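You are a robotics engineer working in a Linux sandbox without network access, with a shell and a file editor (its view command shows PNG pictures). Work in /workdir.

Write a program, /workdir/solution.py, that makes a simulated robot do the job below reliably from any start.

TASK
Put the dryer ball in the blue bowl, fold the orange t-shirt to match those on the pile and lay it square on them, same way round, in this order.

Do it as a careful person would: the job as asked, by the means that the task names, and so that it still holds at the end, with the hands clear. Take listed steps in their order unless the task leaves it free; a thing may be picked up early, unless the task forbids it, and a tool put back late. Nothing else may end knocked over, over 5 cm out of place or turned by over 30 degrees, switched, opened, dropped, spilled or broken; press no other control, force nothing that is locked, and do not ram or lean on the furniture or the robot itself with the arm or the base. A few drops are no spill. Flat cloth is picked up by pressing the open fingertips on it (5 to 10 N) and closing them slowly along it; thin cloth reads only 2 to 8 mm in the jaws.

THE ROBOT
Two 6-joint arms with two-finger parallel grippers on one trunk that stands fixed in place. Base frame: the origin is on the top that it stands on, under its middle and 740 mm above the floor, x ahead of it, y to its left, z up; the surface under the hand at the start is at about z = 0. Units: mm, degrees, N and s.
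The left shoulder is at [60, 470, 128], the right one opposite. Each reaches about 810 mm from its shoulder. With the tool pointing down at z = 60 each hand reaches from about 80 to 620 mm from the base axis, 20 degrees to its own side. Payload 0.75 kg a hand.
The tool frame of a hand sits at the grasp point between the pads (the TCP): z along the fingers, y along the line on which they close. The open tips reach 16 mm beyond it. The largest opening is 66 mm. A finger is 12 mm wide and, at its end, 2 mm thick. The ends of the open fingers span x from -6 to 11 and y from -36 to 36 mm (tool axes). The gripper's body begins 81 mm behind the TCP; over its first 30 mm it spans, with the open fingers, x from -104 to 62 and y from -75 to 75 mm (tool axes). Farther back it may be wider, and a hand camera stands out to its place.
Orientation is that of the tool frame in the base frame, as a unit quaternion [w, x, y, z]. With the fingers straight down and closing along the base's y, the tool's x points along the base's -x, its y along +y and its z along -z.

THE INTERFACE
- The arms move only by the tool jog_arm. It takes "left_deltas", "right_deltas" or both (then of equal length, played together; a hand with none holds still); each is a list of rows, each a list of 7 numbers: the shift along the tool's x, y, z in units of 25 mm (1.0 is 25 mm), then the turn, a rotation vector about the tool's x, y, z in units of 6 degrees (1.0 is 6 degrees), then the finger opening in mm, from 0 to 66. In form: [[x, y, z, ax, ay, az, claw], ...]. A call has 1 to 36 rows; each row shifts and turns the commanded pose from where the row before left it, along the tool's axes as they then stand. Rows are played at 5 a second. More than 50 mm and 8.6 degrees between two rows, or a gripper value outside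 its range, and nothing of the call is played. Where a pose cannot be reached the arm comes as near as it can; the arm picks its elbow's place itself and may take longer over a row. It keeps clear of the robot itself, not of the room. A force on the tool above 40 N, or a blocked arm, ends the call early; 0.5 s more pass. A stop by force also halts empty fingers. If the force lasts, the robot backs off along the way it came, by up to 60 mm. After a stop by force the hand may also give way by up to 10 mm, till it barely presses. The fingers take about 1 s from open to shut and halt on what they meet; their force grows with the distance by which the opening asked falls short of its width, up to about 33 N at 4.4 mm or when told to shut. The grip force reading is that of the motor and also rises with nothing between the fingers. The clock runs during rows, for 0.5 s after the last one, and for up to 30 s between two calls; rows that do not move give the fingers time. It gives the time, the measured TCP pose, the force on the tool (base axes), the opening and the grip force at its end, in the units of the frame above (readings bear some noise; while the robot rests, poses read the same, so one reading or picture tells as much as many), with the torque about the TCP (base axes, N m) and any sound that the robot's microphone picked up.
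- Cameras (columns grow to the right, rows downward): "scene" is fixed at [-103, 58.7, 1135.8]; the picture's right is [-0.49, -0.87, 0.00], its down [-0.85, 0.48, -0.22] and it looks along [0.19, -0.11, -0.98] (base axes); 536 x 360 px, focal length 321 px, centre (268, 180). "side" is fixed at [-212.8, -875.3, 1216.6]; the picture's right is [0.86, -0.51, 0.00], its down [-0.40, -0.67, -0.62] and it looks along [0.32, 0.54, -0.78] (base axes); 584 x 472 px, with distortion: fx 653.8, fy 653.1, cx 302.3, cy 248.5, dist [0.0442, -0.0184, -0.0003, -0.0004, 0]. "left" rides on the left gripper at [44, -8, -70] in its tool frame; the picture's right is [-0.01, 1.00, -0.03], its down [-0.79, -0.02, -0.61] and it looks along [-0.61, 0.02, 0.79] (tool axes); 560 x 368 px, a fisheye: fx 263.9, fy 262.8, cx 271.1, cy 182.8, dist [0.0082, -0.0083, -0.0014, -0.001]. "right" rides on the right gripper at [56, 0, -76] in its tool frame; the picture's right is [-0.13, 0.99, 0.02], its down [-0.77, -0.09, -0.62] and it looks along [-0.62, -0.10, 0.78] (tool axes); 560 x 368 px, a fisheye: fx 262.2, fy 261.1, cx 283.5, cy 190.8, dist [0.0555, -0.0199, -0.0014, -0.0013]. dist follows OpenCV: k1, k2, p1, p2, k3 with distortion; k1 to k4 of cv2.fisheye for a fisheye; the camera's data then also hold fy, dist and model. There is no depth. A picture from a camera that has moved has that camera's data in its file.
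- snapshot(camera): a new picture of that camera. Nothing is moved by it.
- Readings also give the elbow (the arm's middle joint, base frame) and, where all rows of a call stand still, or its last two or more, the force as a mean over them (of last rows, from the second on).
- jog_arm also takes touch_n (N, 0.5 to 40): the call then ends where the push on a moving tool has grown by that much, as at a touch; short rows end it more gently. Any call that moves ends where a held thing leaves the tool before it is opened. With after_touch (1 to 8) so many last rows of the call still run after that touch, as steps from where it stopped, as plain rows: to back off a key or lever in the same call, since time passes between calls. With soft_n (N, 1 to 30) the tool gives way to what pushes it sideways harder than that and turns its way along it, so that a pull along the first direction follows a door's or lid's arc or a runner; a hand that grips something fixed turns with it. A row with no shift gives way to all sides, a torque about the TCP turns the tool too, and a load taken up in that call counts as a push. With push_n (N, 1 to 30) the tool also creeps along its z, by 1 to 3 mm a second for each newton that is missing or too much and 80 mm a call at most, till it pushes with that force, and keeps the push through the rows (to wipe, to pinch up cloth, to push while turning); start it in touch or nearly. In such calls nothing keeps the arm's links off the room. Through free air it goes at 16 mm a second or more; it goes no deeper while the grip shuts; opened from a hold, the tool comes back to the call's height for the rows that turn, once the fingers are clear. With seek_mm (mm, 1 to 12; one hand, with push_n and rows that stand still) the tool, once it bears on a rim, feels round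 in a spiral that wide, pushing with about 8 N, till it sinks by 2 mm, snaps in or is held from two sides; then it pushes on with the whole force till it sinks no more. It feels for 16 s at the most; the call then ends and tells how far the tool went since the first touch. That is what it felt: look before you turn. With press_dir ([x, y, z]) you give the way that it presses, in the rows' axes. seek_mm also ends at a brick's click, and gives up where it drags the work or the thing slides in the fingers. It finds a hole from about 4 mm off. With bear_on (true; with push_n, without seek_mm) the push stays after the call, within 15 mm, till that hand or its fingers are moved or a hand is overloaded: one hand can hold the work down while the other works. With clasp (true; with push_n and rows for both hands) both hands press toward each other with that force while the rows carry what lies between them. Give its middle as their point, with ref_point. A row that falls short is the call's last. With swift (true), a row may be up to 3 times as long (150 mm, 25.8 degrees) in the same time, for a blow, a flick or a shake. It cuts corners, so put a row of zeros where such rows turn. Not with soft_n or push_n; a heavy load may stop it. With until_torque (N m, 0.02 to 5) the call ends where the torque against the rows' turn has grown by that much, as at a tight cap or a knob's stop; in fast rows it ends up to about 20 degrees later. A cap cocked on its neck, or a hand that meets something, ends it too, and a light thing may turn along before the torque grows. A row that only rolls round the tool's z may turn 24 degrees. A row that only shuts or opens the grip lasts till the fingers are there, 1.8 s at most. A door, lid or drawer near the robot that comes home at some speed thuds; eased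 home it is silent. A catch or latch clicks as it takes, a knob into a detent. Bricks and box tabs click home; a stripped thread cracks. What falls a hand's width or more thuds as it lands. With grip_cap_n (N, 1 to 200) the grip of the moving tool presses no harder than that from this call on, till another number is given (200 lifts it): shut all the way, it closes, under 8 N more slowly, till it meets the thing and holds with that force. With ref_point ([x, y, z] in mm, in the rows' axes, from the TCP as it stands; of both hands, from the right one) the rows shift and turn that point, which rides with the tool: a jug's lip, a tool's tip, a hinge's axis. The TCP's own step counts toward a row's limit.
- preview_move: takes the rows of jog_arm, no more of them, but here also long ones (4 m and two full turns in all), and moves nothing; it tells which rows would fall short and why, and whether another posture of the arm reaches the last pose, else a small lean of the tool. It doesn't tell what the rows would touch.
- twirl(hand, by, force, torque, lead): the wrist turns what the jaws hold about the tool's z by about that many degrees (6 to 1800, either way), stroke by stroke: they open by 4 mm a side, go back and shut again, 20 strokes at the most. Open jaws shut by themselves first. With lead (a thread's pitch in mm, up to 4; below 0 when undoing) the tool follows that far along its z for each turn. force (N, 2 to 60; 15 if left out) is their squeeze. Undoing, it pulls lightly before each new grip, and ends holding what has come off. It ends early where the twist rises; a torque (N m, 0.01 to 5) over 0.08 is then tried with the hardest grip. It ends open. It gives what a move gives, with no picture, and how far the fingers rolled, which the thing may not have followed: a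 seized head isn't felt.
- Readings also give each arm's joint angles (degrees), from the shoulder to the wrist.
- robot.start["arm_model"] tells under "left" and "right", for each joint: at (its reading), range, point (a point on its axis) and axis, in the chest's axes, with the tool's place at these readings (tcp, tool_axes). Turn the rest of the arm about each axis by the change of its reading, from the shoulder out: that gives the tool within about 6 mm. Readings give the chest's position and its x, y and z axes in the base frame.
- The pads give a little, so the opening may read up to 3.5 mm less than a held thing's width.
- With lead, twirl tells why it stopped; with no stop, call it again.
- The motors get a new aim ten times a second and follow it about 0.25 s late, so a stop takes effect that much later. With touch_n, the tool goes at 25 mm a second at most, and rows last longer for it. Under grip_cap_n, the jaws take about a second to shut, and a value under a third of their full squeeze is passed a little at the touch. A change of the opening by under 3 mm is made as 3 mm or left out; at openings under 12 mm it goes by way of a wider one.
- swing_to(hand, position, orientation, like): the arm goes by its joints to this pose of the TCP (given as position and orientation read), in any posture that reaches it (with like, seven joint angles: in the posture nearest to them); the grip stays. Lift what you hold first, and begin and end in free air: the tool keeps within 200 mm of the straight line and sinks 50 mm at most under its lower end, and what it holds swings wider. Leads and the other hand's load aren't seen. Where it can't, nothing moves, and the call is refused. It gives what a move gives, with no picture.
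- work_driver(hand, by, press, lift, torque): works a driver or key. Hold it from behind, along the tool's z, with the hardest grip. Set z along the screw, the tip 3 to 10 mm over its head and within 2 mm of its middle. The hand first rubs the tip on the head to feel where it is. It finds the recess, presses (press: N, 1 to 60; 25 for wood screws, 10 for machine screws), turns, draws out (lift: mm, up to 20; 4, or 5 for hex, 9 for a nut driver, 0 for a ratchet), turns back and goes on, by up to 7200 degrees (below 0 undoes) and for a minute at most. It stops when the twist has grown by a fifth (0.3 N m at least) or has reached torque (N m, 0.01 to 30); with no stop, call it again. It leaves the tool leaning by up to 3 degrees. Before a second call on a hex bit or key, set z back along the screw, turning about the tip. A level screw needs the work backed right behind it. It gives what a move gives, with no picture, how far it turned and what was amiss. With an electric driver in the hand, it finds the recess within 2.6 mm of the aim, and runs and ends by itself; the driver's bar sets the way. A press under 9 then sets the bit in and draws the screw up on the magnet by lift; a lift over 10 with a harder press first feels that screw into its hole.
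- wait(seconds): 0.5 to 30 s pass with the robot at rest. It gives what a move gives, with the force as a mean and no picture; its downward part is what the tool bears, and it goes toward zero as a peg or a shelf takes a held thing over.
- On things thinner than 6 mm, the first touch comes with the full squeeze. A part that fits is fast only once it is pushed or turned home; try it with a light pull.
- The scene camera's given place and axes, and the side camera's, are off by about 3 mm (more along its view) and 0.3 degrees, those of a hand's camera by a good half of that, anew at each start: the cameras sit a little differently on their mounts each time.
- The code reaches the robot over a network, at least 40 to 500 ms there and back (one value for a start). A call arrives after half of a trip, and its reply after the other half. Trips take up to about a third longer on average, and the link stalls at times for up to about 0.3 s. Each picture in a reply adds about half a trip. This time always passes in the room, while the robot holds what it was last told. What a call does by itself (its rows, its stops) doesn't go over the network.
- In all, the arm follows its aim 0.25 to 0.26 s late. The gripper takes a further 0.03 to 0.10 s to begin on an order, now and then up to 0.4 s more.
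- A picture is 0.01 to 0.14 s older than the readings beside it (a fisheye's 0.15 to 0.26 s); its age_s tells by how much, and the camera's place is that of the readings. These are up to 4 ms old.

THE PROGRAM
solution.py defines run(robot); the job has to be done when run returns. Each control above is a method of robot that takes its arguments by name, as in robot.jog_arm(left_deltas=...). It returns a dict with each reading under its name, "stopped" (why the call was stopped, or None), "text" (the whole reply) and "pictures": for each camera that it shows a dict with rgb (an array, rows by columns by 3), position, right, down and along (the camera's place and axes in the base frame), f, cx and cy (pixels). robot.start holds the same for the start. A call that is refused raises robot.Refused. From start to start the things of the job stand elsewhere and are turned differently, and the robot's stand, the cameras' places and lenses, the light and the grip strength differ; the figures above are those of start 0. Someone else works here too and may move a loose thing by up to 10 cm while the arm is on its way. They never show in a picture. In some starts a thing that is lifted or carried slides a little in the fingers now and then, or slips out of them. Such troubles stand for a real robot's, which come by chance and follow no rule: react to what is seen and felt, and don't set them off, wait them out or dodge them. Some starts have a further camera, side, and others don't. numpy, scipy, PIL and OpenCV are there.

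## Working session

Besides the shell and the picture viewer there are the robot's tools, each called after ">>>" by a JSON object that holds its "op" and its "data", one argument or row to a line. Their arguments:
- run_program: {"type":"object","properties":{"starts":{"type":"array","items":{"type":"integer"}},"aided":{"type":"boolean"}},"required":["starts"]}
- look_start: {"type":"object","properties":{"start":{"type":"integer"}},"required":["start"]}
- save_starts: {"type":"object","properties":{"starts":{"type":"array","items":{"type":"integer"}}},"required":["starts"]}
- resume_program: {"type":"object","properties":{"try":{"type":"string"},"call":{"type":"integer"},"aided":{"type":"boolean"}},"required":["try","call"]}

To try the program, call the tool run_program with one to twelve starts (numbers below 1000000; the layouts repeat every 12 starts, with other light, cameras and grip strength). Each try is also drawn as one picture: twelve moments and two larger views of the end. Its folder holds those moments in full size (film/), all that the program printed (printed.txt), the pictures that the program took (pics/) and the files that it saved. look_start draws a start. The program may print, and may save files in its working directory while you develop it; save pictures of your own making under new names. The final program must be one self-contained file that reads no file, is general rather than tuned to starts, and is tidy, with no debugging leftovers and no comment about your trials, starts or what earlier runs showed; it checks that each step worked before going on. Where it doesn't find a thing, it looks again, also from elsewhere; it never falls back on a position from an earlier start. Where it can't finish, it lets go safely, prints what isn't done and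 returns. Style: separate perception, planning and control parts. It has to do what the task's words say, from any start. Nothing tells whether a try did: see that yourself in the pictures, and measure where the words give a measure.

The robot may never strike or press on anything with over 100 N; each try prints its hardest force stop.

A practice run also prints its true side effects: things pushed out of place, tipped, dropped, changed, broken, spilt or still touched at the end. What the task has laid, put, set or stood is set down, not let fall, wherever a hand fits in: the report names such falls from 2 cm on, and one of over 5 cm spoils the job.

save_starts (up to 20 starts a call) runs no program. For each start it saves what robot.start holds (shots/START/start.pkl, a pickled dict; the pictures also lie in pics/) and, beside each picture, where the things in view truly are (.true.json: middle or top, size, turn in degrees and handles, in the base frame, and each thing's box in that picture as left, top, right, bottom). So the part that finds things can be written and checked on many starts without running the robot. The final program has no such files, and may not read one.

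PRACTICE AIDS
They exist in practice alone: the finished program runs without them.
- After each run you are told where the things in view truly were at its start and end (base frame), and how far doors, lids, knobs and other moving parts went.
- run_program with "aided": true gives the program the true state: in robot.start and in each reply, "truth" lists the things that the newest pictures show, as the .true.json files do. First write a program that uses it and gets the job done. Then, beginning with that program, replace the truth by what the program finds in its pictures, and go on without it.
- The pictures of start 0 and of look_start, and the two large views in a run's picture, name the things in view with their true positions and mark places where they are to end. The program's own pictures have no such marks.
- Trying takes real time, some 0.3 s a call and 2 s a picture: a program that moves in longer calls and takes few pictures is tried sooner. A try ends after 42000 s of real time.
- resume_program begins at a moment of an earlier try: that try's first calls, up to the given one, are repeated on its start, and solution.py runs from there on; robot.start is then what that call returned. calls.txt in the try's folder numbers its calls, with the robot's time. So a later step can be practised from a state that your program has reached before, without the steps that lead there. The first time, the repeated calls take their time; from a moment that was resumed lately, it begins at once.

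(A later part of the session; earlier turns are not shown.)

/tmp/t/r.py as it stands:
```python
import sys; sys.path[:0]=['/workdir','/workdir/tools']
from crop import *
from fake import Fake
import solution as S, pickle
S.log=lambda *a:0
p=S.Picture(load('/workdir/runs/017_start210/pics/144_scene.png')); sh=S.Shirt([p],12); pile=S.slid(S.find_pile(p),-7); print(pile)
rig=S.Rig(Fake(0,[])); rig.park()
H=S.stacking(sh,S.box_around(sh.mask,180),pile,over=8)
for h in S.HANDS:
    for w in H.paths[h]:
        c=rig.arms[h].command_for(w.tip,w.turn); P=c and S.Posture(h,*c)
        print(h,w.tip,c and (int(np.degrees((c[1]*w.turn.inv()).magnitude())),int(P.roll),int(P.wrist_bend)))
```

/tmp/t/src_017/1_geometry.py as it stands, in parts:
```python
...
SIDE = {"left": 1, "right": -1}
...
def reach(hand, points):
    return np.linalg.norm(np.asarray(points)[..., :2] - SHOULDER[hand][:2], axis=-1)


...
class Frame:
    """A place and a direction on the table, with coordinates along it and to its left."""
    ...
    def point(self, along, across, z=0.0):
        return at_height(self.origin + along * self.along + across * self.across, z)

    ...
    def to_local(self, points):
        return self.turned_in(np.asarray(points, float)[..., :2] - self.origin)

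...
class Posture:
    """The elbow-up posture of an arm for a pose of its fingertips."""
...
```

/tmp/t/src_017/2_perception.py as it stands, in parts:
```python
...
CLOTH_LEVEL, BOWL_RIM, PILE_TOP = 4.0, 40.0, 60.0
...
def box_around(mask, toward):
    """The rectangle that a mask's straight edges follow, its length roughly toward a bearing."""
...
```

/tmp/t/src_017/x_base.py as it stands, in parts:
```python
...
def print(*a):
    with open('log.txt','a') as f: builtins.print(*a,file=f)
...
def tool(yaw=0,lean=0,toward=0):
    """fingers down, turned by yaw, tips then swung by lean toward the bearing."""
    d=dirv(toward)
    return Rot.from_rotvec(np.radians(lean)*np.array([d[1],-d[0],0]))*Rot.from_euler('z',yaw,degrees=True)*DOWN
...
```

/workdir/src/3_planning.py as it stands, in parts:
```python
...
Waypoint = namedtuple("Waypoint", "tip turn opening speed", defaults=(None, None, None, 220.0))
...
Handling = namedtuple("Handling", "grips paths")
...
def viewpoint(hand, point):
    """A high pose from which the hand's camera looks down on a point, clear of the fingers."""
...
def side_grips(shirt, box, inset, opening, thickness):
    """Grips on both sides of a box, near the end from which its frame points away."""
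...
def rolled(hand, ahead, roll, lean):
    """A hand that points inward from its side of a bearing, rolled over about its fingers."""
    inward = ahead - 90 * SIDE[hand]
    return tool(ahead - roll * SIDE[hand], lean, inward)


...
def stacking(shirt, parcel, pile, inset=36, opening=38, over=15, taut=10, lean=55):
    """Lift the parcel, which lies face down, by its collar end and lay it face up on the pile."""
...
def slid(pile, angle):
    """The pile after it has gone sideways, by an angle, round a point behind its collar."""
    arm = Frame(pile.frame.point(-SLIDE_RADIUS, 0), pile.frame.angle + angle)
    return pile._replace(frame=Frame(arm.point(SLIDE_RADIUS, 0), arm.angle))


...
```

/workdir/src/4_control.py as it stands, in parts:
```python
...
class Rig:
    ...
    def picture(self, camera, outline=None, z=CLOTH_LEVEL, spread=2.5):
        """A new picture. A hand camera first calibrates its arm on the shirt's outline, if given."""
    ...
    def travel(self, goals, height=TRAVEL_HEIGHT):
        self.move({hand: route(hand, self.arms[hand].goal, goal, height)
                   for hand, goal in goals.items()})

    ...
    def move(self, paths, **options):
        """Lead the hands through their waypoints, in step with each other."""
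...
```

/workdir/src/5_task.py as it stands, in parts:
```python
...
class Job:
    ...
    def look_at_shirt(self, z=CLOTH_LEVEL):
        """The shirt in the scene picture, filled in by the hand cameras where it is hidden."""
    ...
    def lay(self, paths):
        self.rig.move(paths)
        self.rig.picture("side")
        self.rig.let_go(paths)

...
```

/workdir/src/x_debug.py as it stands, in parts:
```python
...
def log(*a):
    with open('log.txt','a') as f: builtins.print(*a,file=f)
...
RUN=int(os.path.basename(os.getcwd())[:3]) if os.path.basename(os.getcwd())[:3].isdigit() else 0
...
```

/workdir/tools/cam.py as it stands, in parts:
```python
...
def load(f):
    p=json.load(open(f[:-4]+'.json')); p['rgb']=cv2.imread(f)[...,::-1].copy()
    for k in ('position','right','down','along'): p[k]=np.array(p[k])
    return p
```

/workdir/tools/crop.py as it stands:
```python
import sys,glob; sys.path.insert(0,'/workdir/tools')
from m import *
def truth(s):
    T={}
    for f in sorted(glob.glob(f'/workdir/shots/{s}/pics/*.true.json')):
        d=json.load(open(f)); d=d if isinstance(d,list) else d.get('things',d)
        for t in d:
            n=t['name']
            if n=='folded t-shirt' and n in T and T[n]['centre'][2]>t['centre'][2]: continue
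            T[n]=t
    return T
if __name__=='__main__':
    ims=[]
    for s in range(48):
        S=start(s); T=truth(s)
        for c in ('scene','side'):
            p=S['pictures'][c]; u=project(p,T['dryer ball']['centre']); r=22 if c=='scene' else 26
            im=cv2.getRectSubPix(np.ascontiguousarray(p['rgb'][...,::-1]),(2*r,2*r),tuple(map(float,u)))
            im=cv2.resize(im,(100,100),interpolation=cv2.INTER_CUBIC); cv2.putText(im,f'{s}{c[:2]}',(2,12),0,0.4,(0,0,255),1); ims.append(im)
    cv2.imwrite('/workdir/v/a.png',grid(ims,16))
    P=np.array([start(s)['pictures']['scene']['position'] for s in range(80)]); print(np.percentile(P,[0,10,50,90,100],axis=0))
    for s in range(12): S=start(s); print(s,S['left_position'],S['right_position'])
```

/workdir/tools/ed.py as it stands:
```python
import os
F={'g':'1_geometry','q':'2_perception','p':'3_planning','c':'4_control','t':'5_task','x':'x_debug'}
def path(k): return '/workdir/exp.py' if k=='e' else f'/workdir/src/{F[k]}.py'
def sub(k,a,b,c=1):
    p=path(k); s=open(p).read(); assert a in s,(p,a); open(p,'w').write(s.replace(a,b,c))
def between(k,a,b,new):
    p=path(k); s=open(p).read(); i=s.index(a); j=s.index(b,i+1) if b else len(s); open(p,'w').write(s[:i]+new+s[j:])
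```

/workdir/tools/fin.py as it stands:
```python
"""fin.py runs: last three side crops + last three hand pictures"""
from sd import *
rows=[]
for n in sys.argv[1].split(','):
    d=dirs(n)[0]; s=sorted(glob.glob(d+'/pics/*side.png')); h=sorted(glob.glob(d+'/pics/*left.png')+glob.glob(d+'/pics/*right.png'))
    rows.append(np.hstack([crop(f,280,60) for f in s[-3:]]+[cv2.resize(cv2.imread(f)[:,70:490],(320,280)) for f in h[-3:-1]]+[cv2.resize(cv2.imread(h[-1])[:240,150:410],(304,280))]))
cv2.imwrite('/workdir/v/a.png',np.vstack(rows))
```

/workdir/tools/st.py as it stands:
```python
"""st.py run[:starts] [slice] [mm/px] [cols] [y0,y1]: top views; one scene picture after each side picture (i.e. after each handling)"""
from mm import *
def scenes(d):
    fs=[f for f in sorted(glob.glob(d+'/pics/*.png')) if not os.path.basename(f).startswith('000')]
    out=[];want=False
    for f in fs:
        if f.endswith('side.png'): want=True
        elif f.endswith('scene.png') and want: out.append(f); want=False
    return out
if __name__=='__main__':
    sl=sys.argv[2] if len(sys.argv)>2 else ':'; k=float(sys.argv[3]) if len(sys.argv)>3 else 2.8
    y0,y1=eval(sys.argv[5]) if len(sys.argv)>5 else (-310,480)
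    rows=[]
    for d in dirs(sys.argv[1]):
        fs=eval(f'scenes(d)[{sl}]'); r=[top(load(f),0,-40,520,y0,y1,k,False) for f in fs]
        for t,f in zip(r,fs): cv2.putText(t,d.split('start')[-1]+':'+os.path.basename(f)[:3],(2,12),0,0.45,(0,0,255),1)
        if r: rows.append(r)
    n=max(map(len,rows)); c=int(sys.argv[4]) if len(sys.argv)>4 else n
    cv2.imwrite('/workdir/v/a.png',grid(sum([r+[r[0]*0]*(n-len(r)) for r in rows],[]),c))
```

View /workdir/v/a.png

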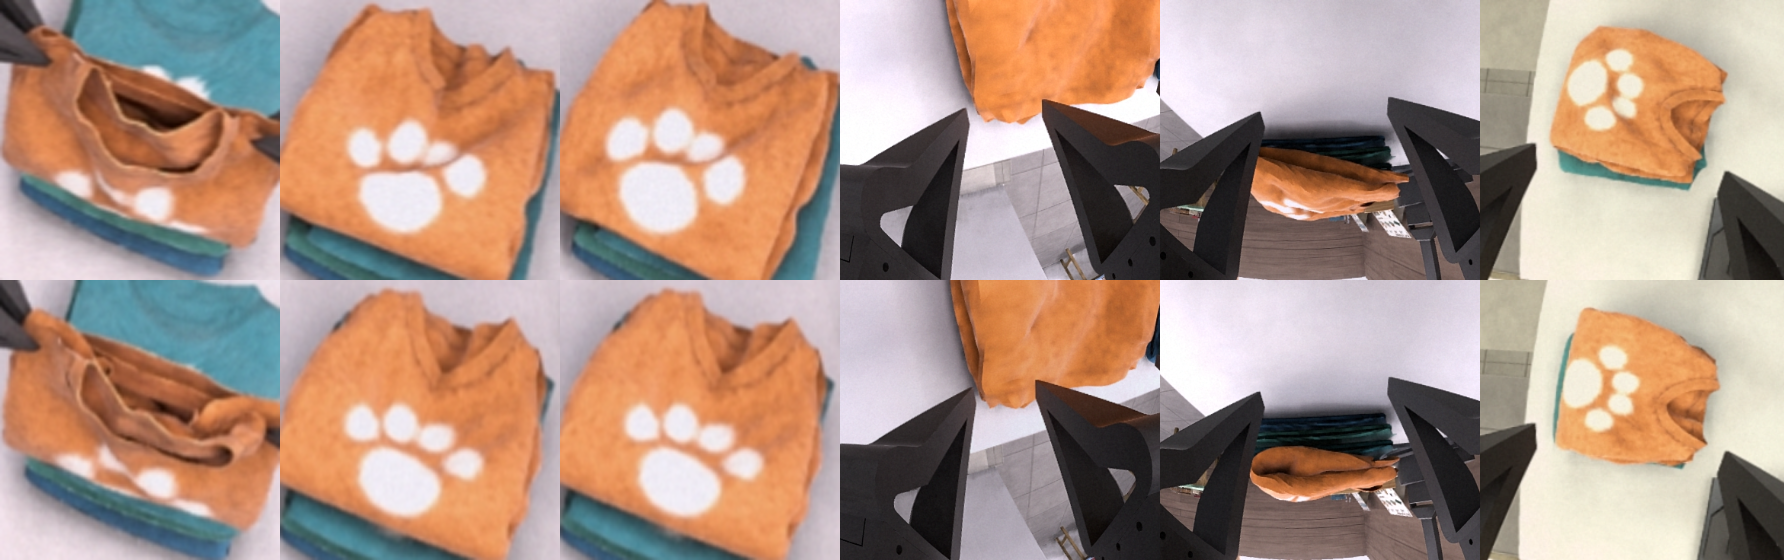

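```bash
cd /workdir && for s in 204 205 206 207 208 209 210 211 212 213 214 215; do echo $s $(grep -o 'open [0-9.]* top [0-9.-]*' runs/017_start$s/log.txt | uniq | awk '{printf "%s/%d ", $2,$4}'); done; python3 - <<'E'
import json
for t in json.load(open('/workdir/shots/0/pics/000_scene.true.json')) if isinstance(json.load(open('/workdir/shots/0/pics/000_scene.true.json')),list) else [json.load(open('/workdir/shots/0/pics/000_scene.true.json'))]:
    s=json.dumps(t)
    if 'shirt' in s: print(s[:900])
E
cat > /tmp/t/e6.py <<'E'
import sys; sys.path.insert(0,'/workdir/tools')
from ed import *
between('p','def stacking','def slid(','''def stacking(shirt, parcel, pile, inset=34, opening=38, over=15, taut=20, lean=55, early=0, speed=110):
    """Lift the parcel, which lies face down, by its collar end and lay it face up on the pile."""
    grips, paths = side_grips(shirt, parcel, inset, opening, 10), {}
    hang = parcel.length - inset
    high = PILE_TOP + hang + 30
    for hand, grip in grips.items():
        across = taut * SIDE[hand] - parcel.frame.to_local(grip[-1].tip)[1]
        fold = Frame(parcel.frame.point(parcel.length / 2, -across), parcel.frame.angle + 180)
        paths[hand] = [Waypoint(fold.point(ahead * hang, 0, z), rolled(hand, fold.angle, turned, leaned), speed=140)
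                       for ahead, z, turned, leaned in ((0.8, 0.55 * hang, 45, 45), (0.3, hang, 85, lean),
                                                        (0.3, high, 90, lean))]
        fold = Frame(pile.frame.point(parcel.length / 2, across), pile.frame.angle)
        end = fold.point(-hang, 0, PILE_TOP + 18)
        tilt = np.interp(reach(hand, end), (100, 250), (0, 38))
        roll = max(angle for angle in range(90, 161, 5) if angle == 90 or
                   0 < SIDE[hand] * Posture(hand, end, rolled(hand, fold.angle, angle, tilt)).roll < 166)
        paths[hand].append(Waypoint(fold.point(over - 90, 0, high), rolled(hand, fold.angle, 90 + early * (roll - 90), lean), speed=100))
        for back, up in ((0, 1.06), (0.3, 0.76), (0.66, 0.44), (0.88, 0.2), (1, 0.1)):
            tip = fold.point(over - back * hang, 0, PILE_TOP + 4 + up * hang)
            turn = rolled(hand, fold.angle, 90 + (roll - 90) * max(back, early), lean + back * (tilt - lean))
            paths[hand].append(Waypoint(tip, turn, speed=speed))
        paths[hand].append(Waypoint(end, turn, speed=50))
    return Handling(grips, paths)


''')
between('e','    V={','    H=stack',"    V={26:dict(over=25,early=0.8),27:dict(over=10,early=0.8,speed=230)}[RUN]; log(V)\n")
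between('e',"    rig.move({h:p[:5]",None,'''    rig.picture('side'); j.lay(H.paths)
    sh=j.look_at_shirt(85); log('final',box_around(sh.mask,pile.frame.angle)); rig.picture('side')
    rig.travel({'left':viewpoint('left',pile.frame.origin),'right':Waypoint(pile.frame.point(0,-230,60),tool(90,30,90),66)}); rig.picture('right'); rig.picture('left')
''')
E
python3 /tmp/t/e6.py; ./mk; sed -i 's/over=8/over=25,early=.8/' /tmp/t/r.py; python3 /tmp/t/r.py | grep -c None
```

```text
204 0.28/67 0.69/27 0.83/23 0.68/41 0.52/41
205 0.28/66 0.69/33 0.88/23 0.65/37 0.41/37 0.23/54 0.32/108
206 0.29/61 0.65/26 0.93/17 0.72/20 0.52/42 0.43/200 0.3/47 0.34/88
207 0.29/63 0.63/56 0.82/32 0.64/32 0.6/25 0.49/210 0.32/48 0.41/119
208 0.28/67 0.67/33 0.96/27 0.71/30 0.5/33 0.29/53
209 0.29/65 0.68/36 0.89/24 0.68/28 0.51/46 0.41/203 0.3/45 0.26/103
210 0.28/57 0.67/22 0.96/13 0.72/20 0.51/20 0.39/201 0.27/41 0.38/109 0.37/107
211 0.29/57 0.64/36 0.87/16 0.66/32 0.49/33 0.28/49 0.21/93 0.18/92
212 0.29/66 0.69/34 0.93/19 0.7/28 0.44/36 0.39/200 0.28/41 0.35/101 0.34/101
213 0.29/65 0.66/36 0.83/20 0.64/27 0.48/41 0.39/218 0.28/40 0.4/111
214 0.29/61 0.68/38 0.94/18 0.72/34 0.5/35 0.27/40
215 0.29/63 0.66/37 0.92/18 0.7/37 0.47/37 0.38/198 0.31/55
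{"time_s": 0.0, "things": [{"name": "dryer ball", "centre": [100.0, 258.0, 27.0], "size": [57.0, 57.0, 54.0], "yaw": 71.0, "tilt": 0, "foot_top_z": [0.0, 54.0], "box": [180, 219, 197, 236]}, {"name": "blue bowl", "top": [272.0, -494.0, 3.0], "size": [81.0, 81.0], "yaw": 97.0}, {"name": "orange t-shirt", "centre": [270.0, -110.0, 20.0], "corners": [[230.0, 10.0, 2.0], [184.0, -200.0, 18.0], [395.0, -202.0, 3.0], [363.0, 9.0, 5.0]], "top_z": 67.0, "own_corners": [[311.0, -109.0, 2.0], [319.0, -85.0, 1.0], [238.0, -19.0, 1.0], [392.0, -172.0, 1.0]], "lies_open": 0.28, "neck": [281.0, -158.0, 1.0], "box": [217, 101, 291, 165]}, {"name": "enamel bowl", "centre": [272.0, -494.0, 19.0], "size": [118.0, 118.0, 40.0], "yaw": 97.0, "tilt": 0, "foot_top_z": [0.0, 39.0], "box": [331, 74, 362, 103]}, {"name": "folded t-shirt", "centre": [336.0, 383.0, 51.0], "size": [189.0, 229.0, 21.0], "yaw": 91.0,
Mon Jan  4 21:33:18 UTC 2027
0
```

>>> {"op": "resume_program", "data": {
  "try": "023_start210",
  "call": 120,
  "aided": true
}}

```text
start 210: the program ran to its end; ended at 324 s after 19 calls; force stops 0; side effects: tee pile was pushed out of place; picture: runs/026_start210/film.png
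truly, at the start (base frame, mm): dryer ball middle [23.0, 187.0, 17.0], turned -88.0 degrees; blue bowl top [365.0, -310.0, -6.0], turned 94.0 degrees; orange t-shirt middle [180.0, -134.0, 11.0], its own corners (two of the hem, then the upper outer ends) [[211.0, -162.0, -7.0], [232.0, -150.0, -8.0], [219.0, -46.0, -9.0], [226.0, -264.0, -8.0]], the middle of its top edge [155.0, -177.0, -8.0], 28% lying open; enamel bowl middle [365.0, -310.0, 11.0], turned 94.0 degrees; folded t-shirt middle [312.0, 358.0, 42.0], turned 102.0 degrees; folded t-shirt middle [307.0, 350.0, 21.0], turned 103.0 degrees; folded t-shirt middle [311.0, 355.0, 0.0], turned 100.0 degrees
truly, at the end (base frame, mm): dryer ball middle [368.0, -307.0, 21.0], turned -128.0 degrees; blue bowl top [365.0, -310.0, -6.0], turned 94.0 degrees; orange t-shirt middle [328.0, 239.0, 67.0], its own corners (two of the hem, then the upper outer ends) [[227.0, 222.0, 67.0], [260.0, 284.0, 62.0], [309.0, 185.0, 69.0], [330.0, 275.0, 57.0]], the middle of its top edge [223.0, 262.0, 57.0], 27% lying open; folded t-shirt middle [311.0, 244.0, 21.0], turned 86.0 degrees; folded t-shirt middle [317.0, 250.0, 0.0], turned 83.0 degrees; folded t-shirt middle [307.0, 255.0, 42.0], turned 84.0 degrees; enamel bowl middle [365.0, -310.0, 11.0], turned 94.0 degrees
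```

>>> {"op": "resume_program", "data": {
  "try": "023_start210",
  "call": 120,
  "aided": true
}}

```text
start 210: the program ran to its end; ended at 322 s after 19 calls; force stops 0; side effects: tee pile was pushed out of place; picture: runs/027_start210/film.png
truly, at the start (base frame, mm): dryer ball middle [23.0, 187.0, 17.0], turned -88.0 degrees; blue bowl top [365.0, -310.0, -6.0], turned 94.0 degrees; orange t-shirt middle [180.0, -134.0, 11.0], its own corners (two of the hem, then the upper outer ends) [[211.0, -162.0, -7.0], [232.0, -150.0, -8.0], [219.0, -46.0, -9.0], [226.0, -264.0, -8.0]], the middle of its top edge [155.0, -177.0, -8.0], 28% lying open; enamel bowl middle [365.0, -310.0, 11.0], turned 94.0 degrees; folded t-shirt middle [312.0, 358.0, 42.0], turned 102.0 degrees; folded t-shirt middle [307.0, 350.0, 21.0], turned 103.0 degrees; folded t-shirt middle [311.0, 355.0, 0.0], turned 100.0 degrees
truly, at the end (base frame, mm): dryer ball middle [368.0, -307.0, 21.0], turned -128.0 degrees; blue bowl top [365.0, -310.0, -6.0], turned 94.0 degrees; orange t-shirt middle [323.0, 238.0, 69.0], its own corners (two of the hem, then the upper outer ends) [[232.0, 226.0, 71.0], [261.0, 280.0, 68.0], [308.0, 186.0, 71.0], [333.0, 265.0, 57.0]], the middle of its top edge [225.0, 263.0, 71.0], 26% lying open; folded t-shirt middle [311.0, 244.0, 21.0], turned 86.0 degrees; folded t-shirt middle [312.0, 254.0, 42.0], turned 88.0 degrees; folded t-shirt middle [317.0, 250.0, 0.0], turned 83.0 degrees; enamel bowl middle [365.0, -310.0, 11.0], turned 94.0 degrees
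```

```bash
cd /workdir && for r in 026 027; do tools/lg ${r}_start210 8 | grep -v 'let_go\|press'; done; cd tools; rm -f ../v/a.png; python3 fin.py 26,27
```

```text
[127 293s/63] take/pinch l[397 41 6] e[ 6 -5 13] F[ 4 -1 14] w6.5 L26 | r[397 -50 5] e[ 6 3 12] F[ 4 2 12] w6.8 L24
[129 302s/195] go/lay l[415 294 217] e[170 -17 139] F[ 9 -2 -1] w5.8 L53 | r[401 165 213] e[166 -7 135] F[-4 -3 -3] w6.8 L57
[130 306s/251] go/lay l[245 306 80] e[ 0 -5 2] F[ 7 -3 0] w6.1 L38 | r[241 175 72] e[ 6 1 -6] F[ 7 17 2] w7.2 L37
   truth 135 [[227, 222, 67], [260, 284, 62], [309, 185, 69], [330, 275, 57]] neck [223.0, 262.0, 57.0] open 0.27 top 94.0 box [[212, 162], [403, 135], [427, 320], [225, 329]]
final Box(frame=F([313.3 228.4],-4.5), length=np.float64(212.04291906686774), width=np.float64(194.94542794928074))
[137 322s/330] run/go l[314 274 369] e[-3 3 -1] F[-4 2 -5] w65.9 L22 | r[299 8 65] e[-1 1 5] F[1 1 3] w65.9 L30
[127 293s/59] take/pinch l[399 42 6] e[ 7 -5 13] F[ 4 -1 14] w7.6 L26 | r[398 -50 6] e[ 6 4 12] F[ 3 0 12] w6.8 L24
[129 302s/188] go/lay l[316 300 147] e[ 71 -11 70] F[ 7 -4 -2] w6.8 L45 | r[302 172 132] e[67 0 54] F[ 9 21 0] w6.5 L42
[130 304s/211] go/lay l[246 305 81] e[ 1 -6 3] F[ 7 -4 1] w6.8 L38 | r[239 175 73] e[ 4 2 -5] F[ 6 17 1] w6.8 L38
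   truth 135 [[232, 226, 71], [261, 280, 68], [308, 186, 71], [333, 265, 57]] neck [225.0, 263.0, 71.0] open 0.26 top 99.0 box [[211, 171], [389, 133], [416, 318], [219, 323]]
final Box(frame=F([308.4 228.2],-7.3), length=np.float64(196.77304574231778), width=np.float64(198.44064044674397))
[137 321s/277] run/go l[315 274 369] e[-2 3 -1] F[-3 2 -2] w65.9 L22 | r[299 9 66] e[0 2 6] F[2 1 3] w65.9 L30
```

View /workdir/v/a.png

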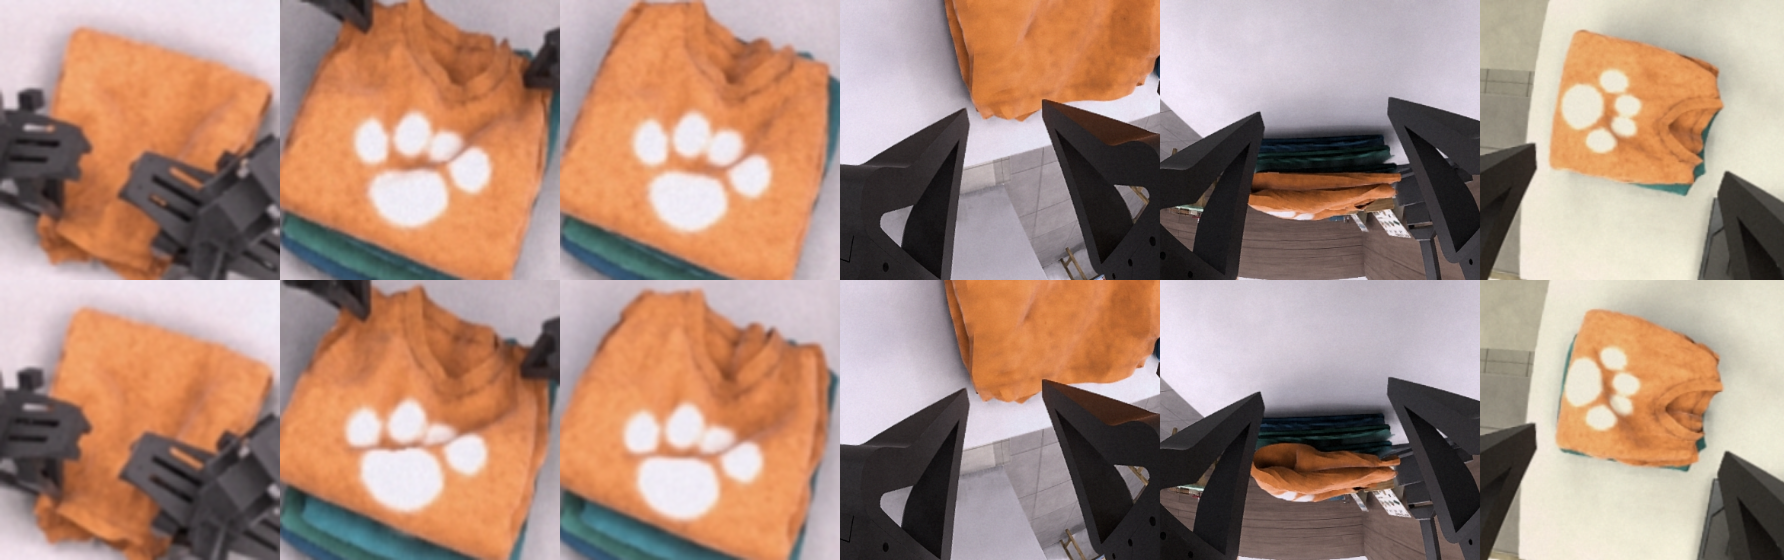

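```bash
cd /workdir
cd tools; rm -f ../v/a.png; python3 st.py 17 1:2 1.75 4 -330,330
```

```text
(no output)
```

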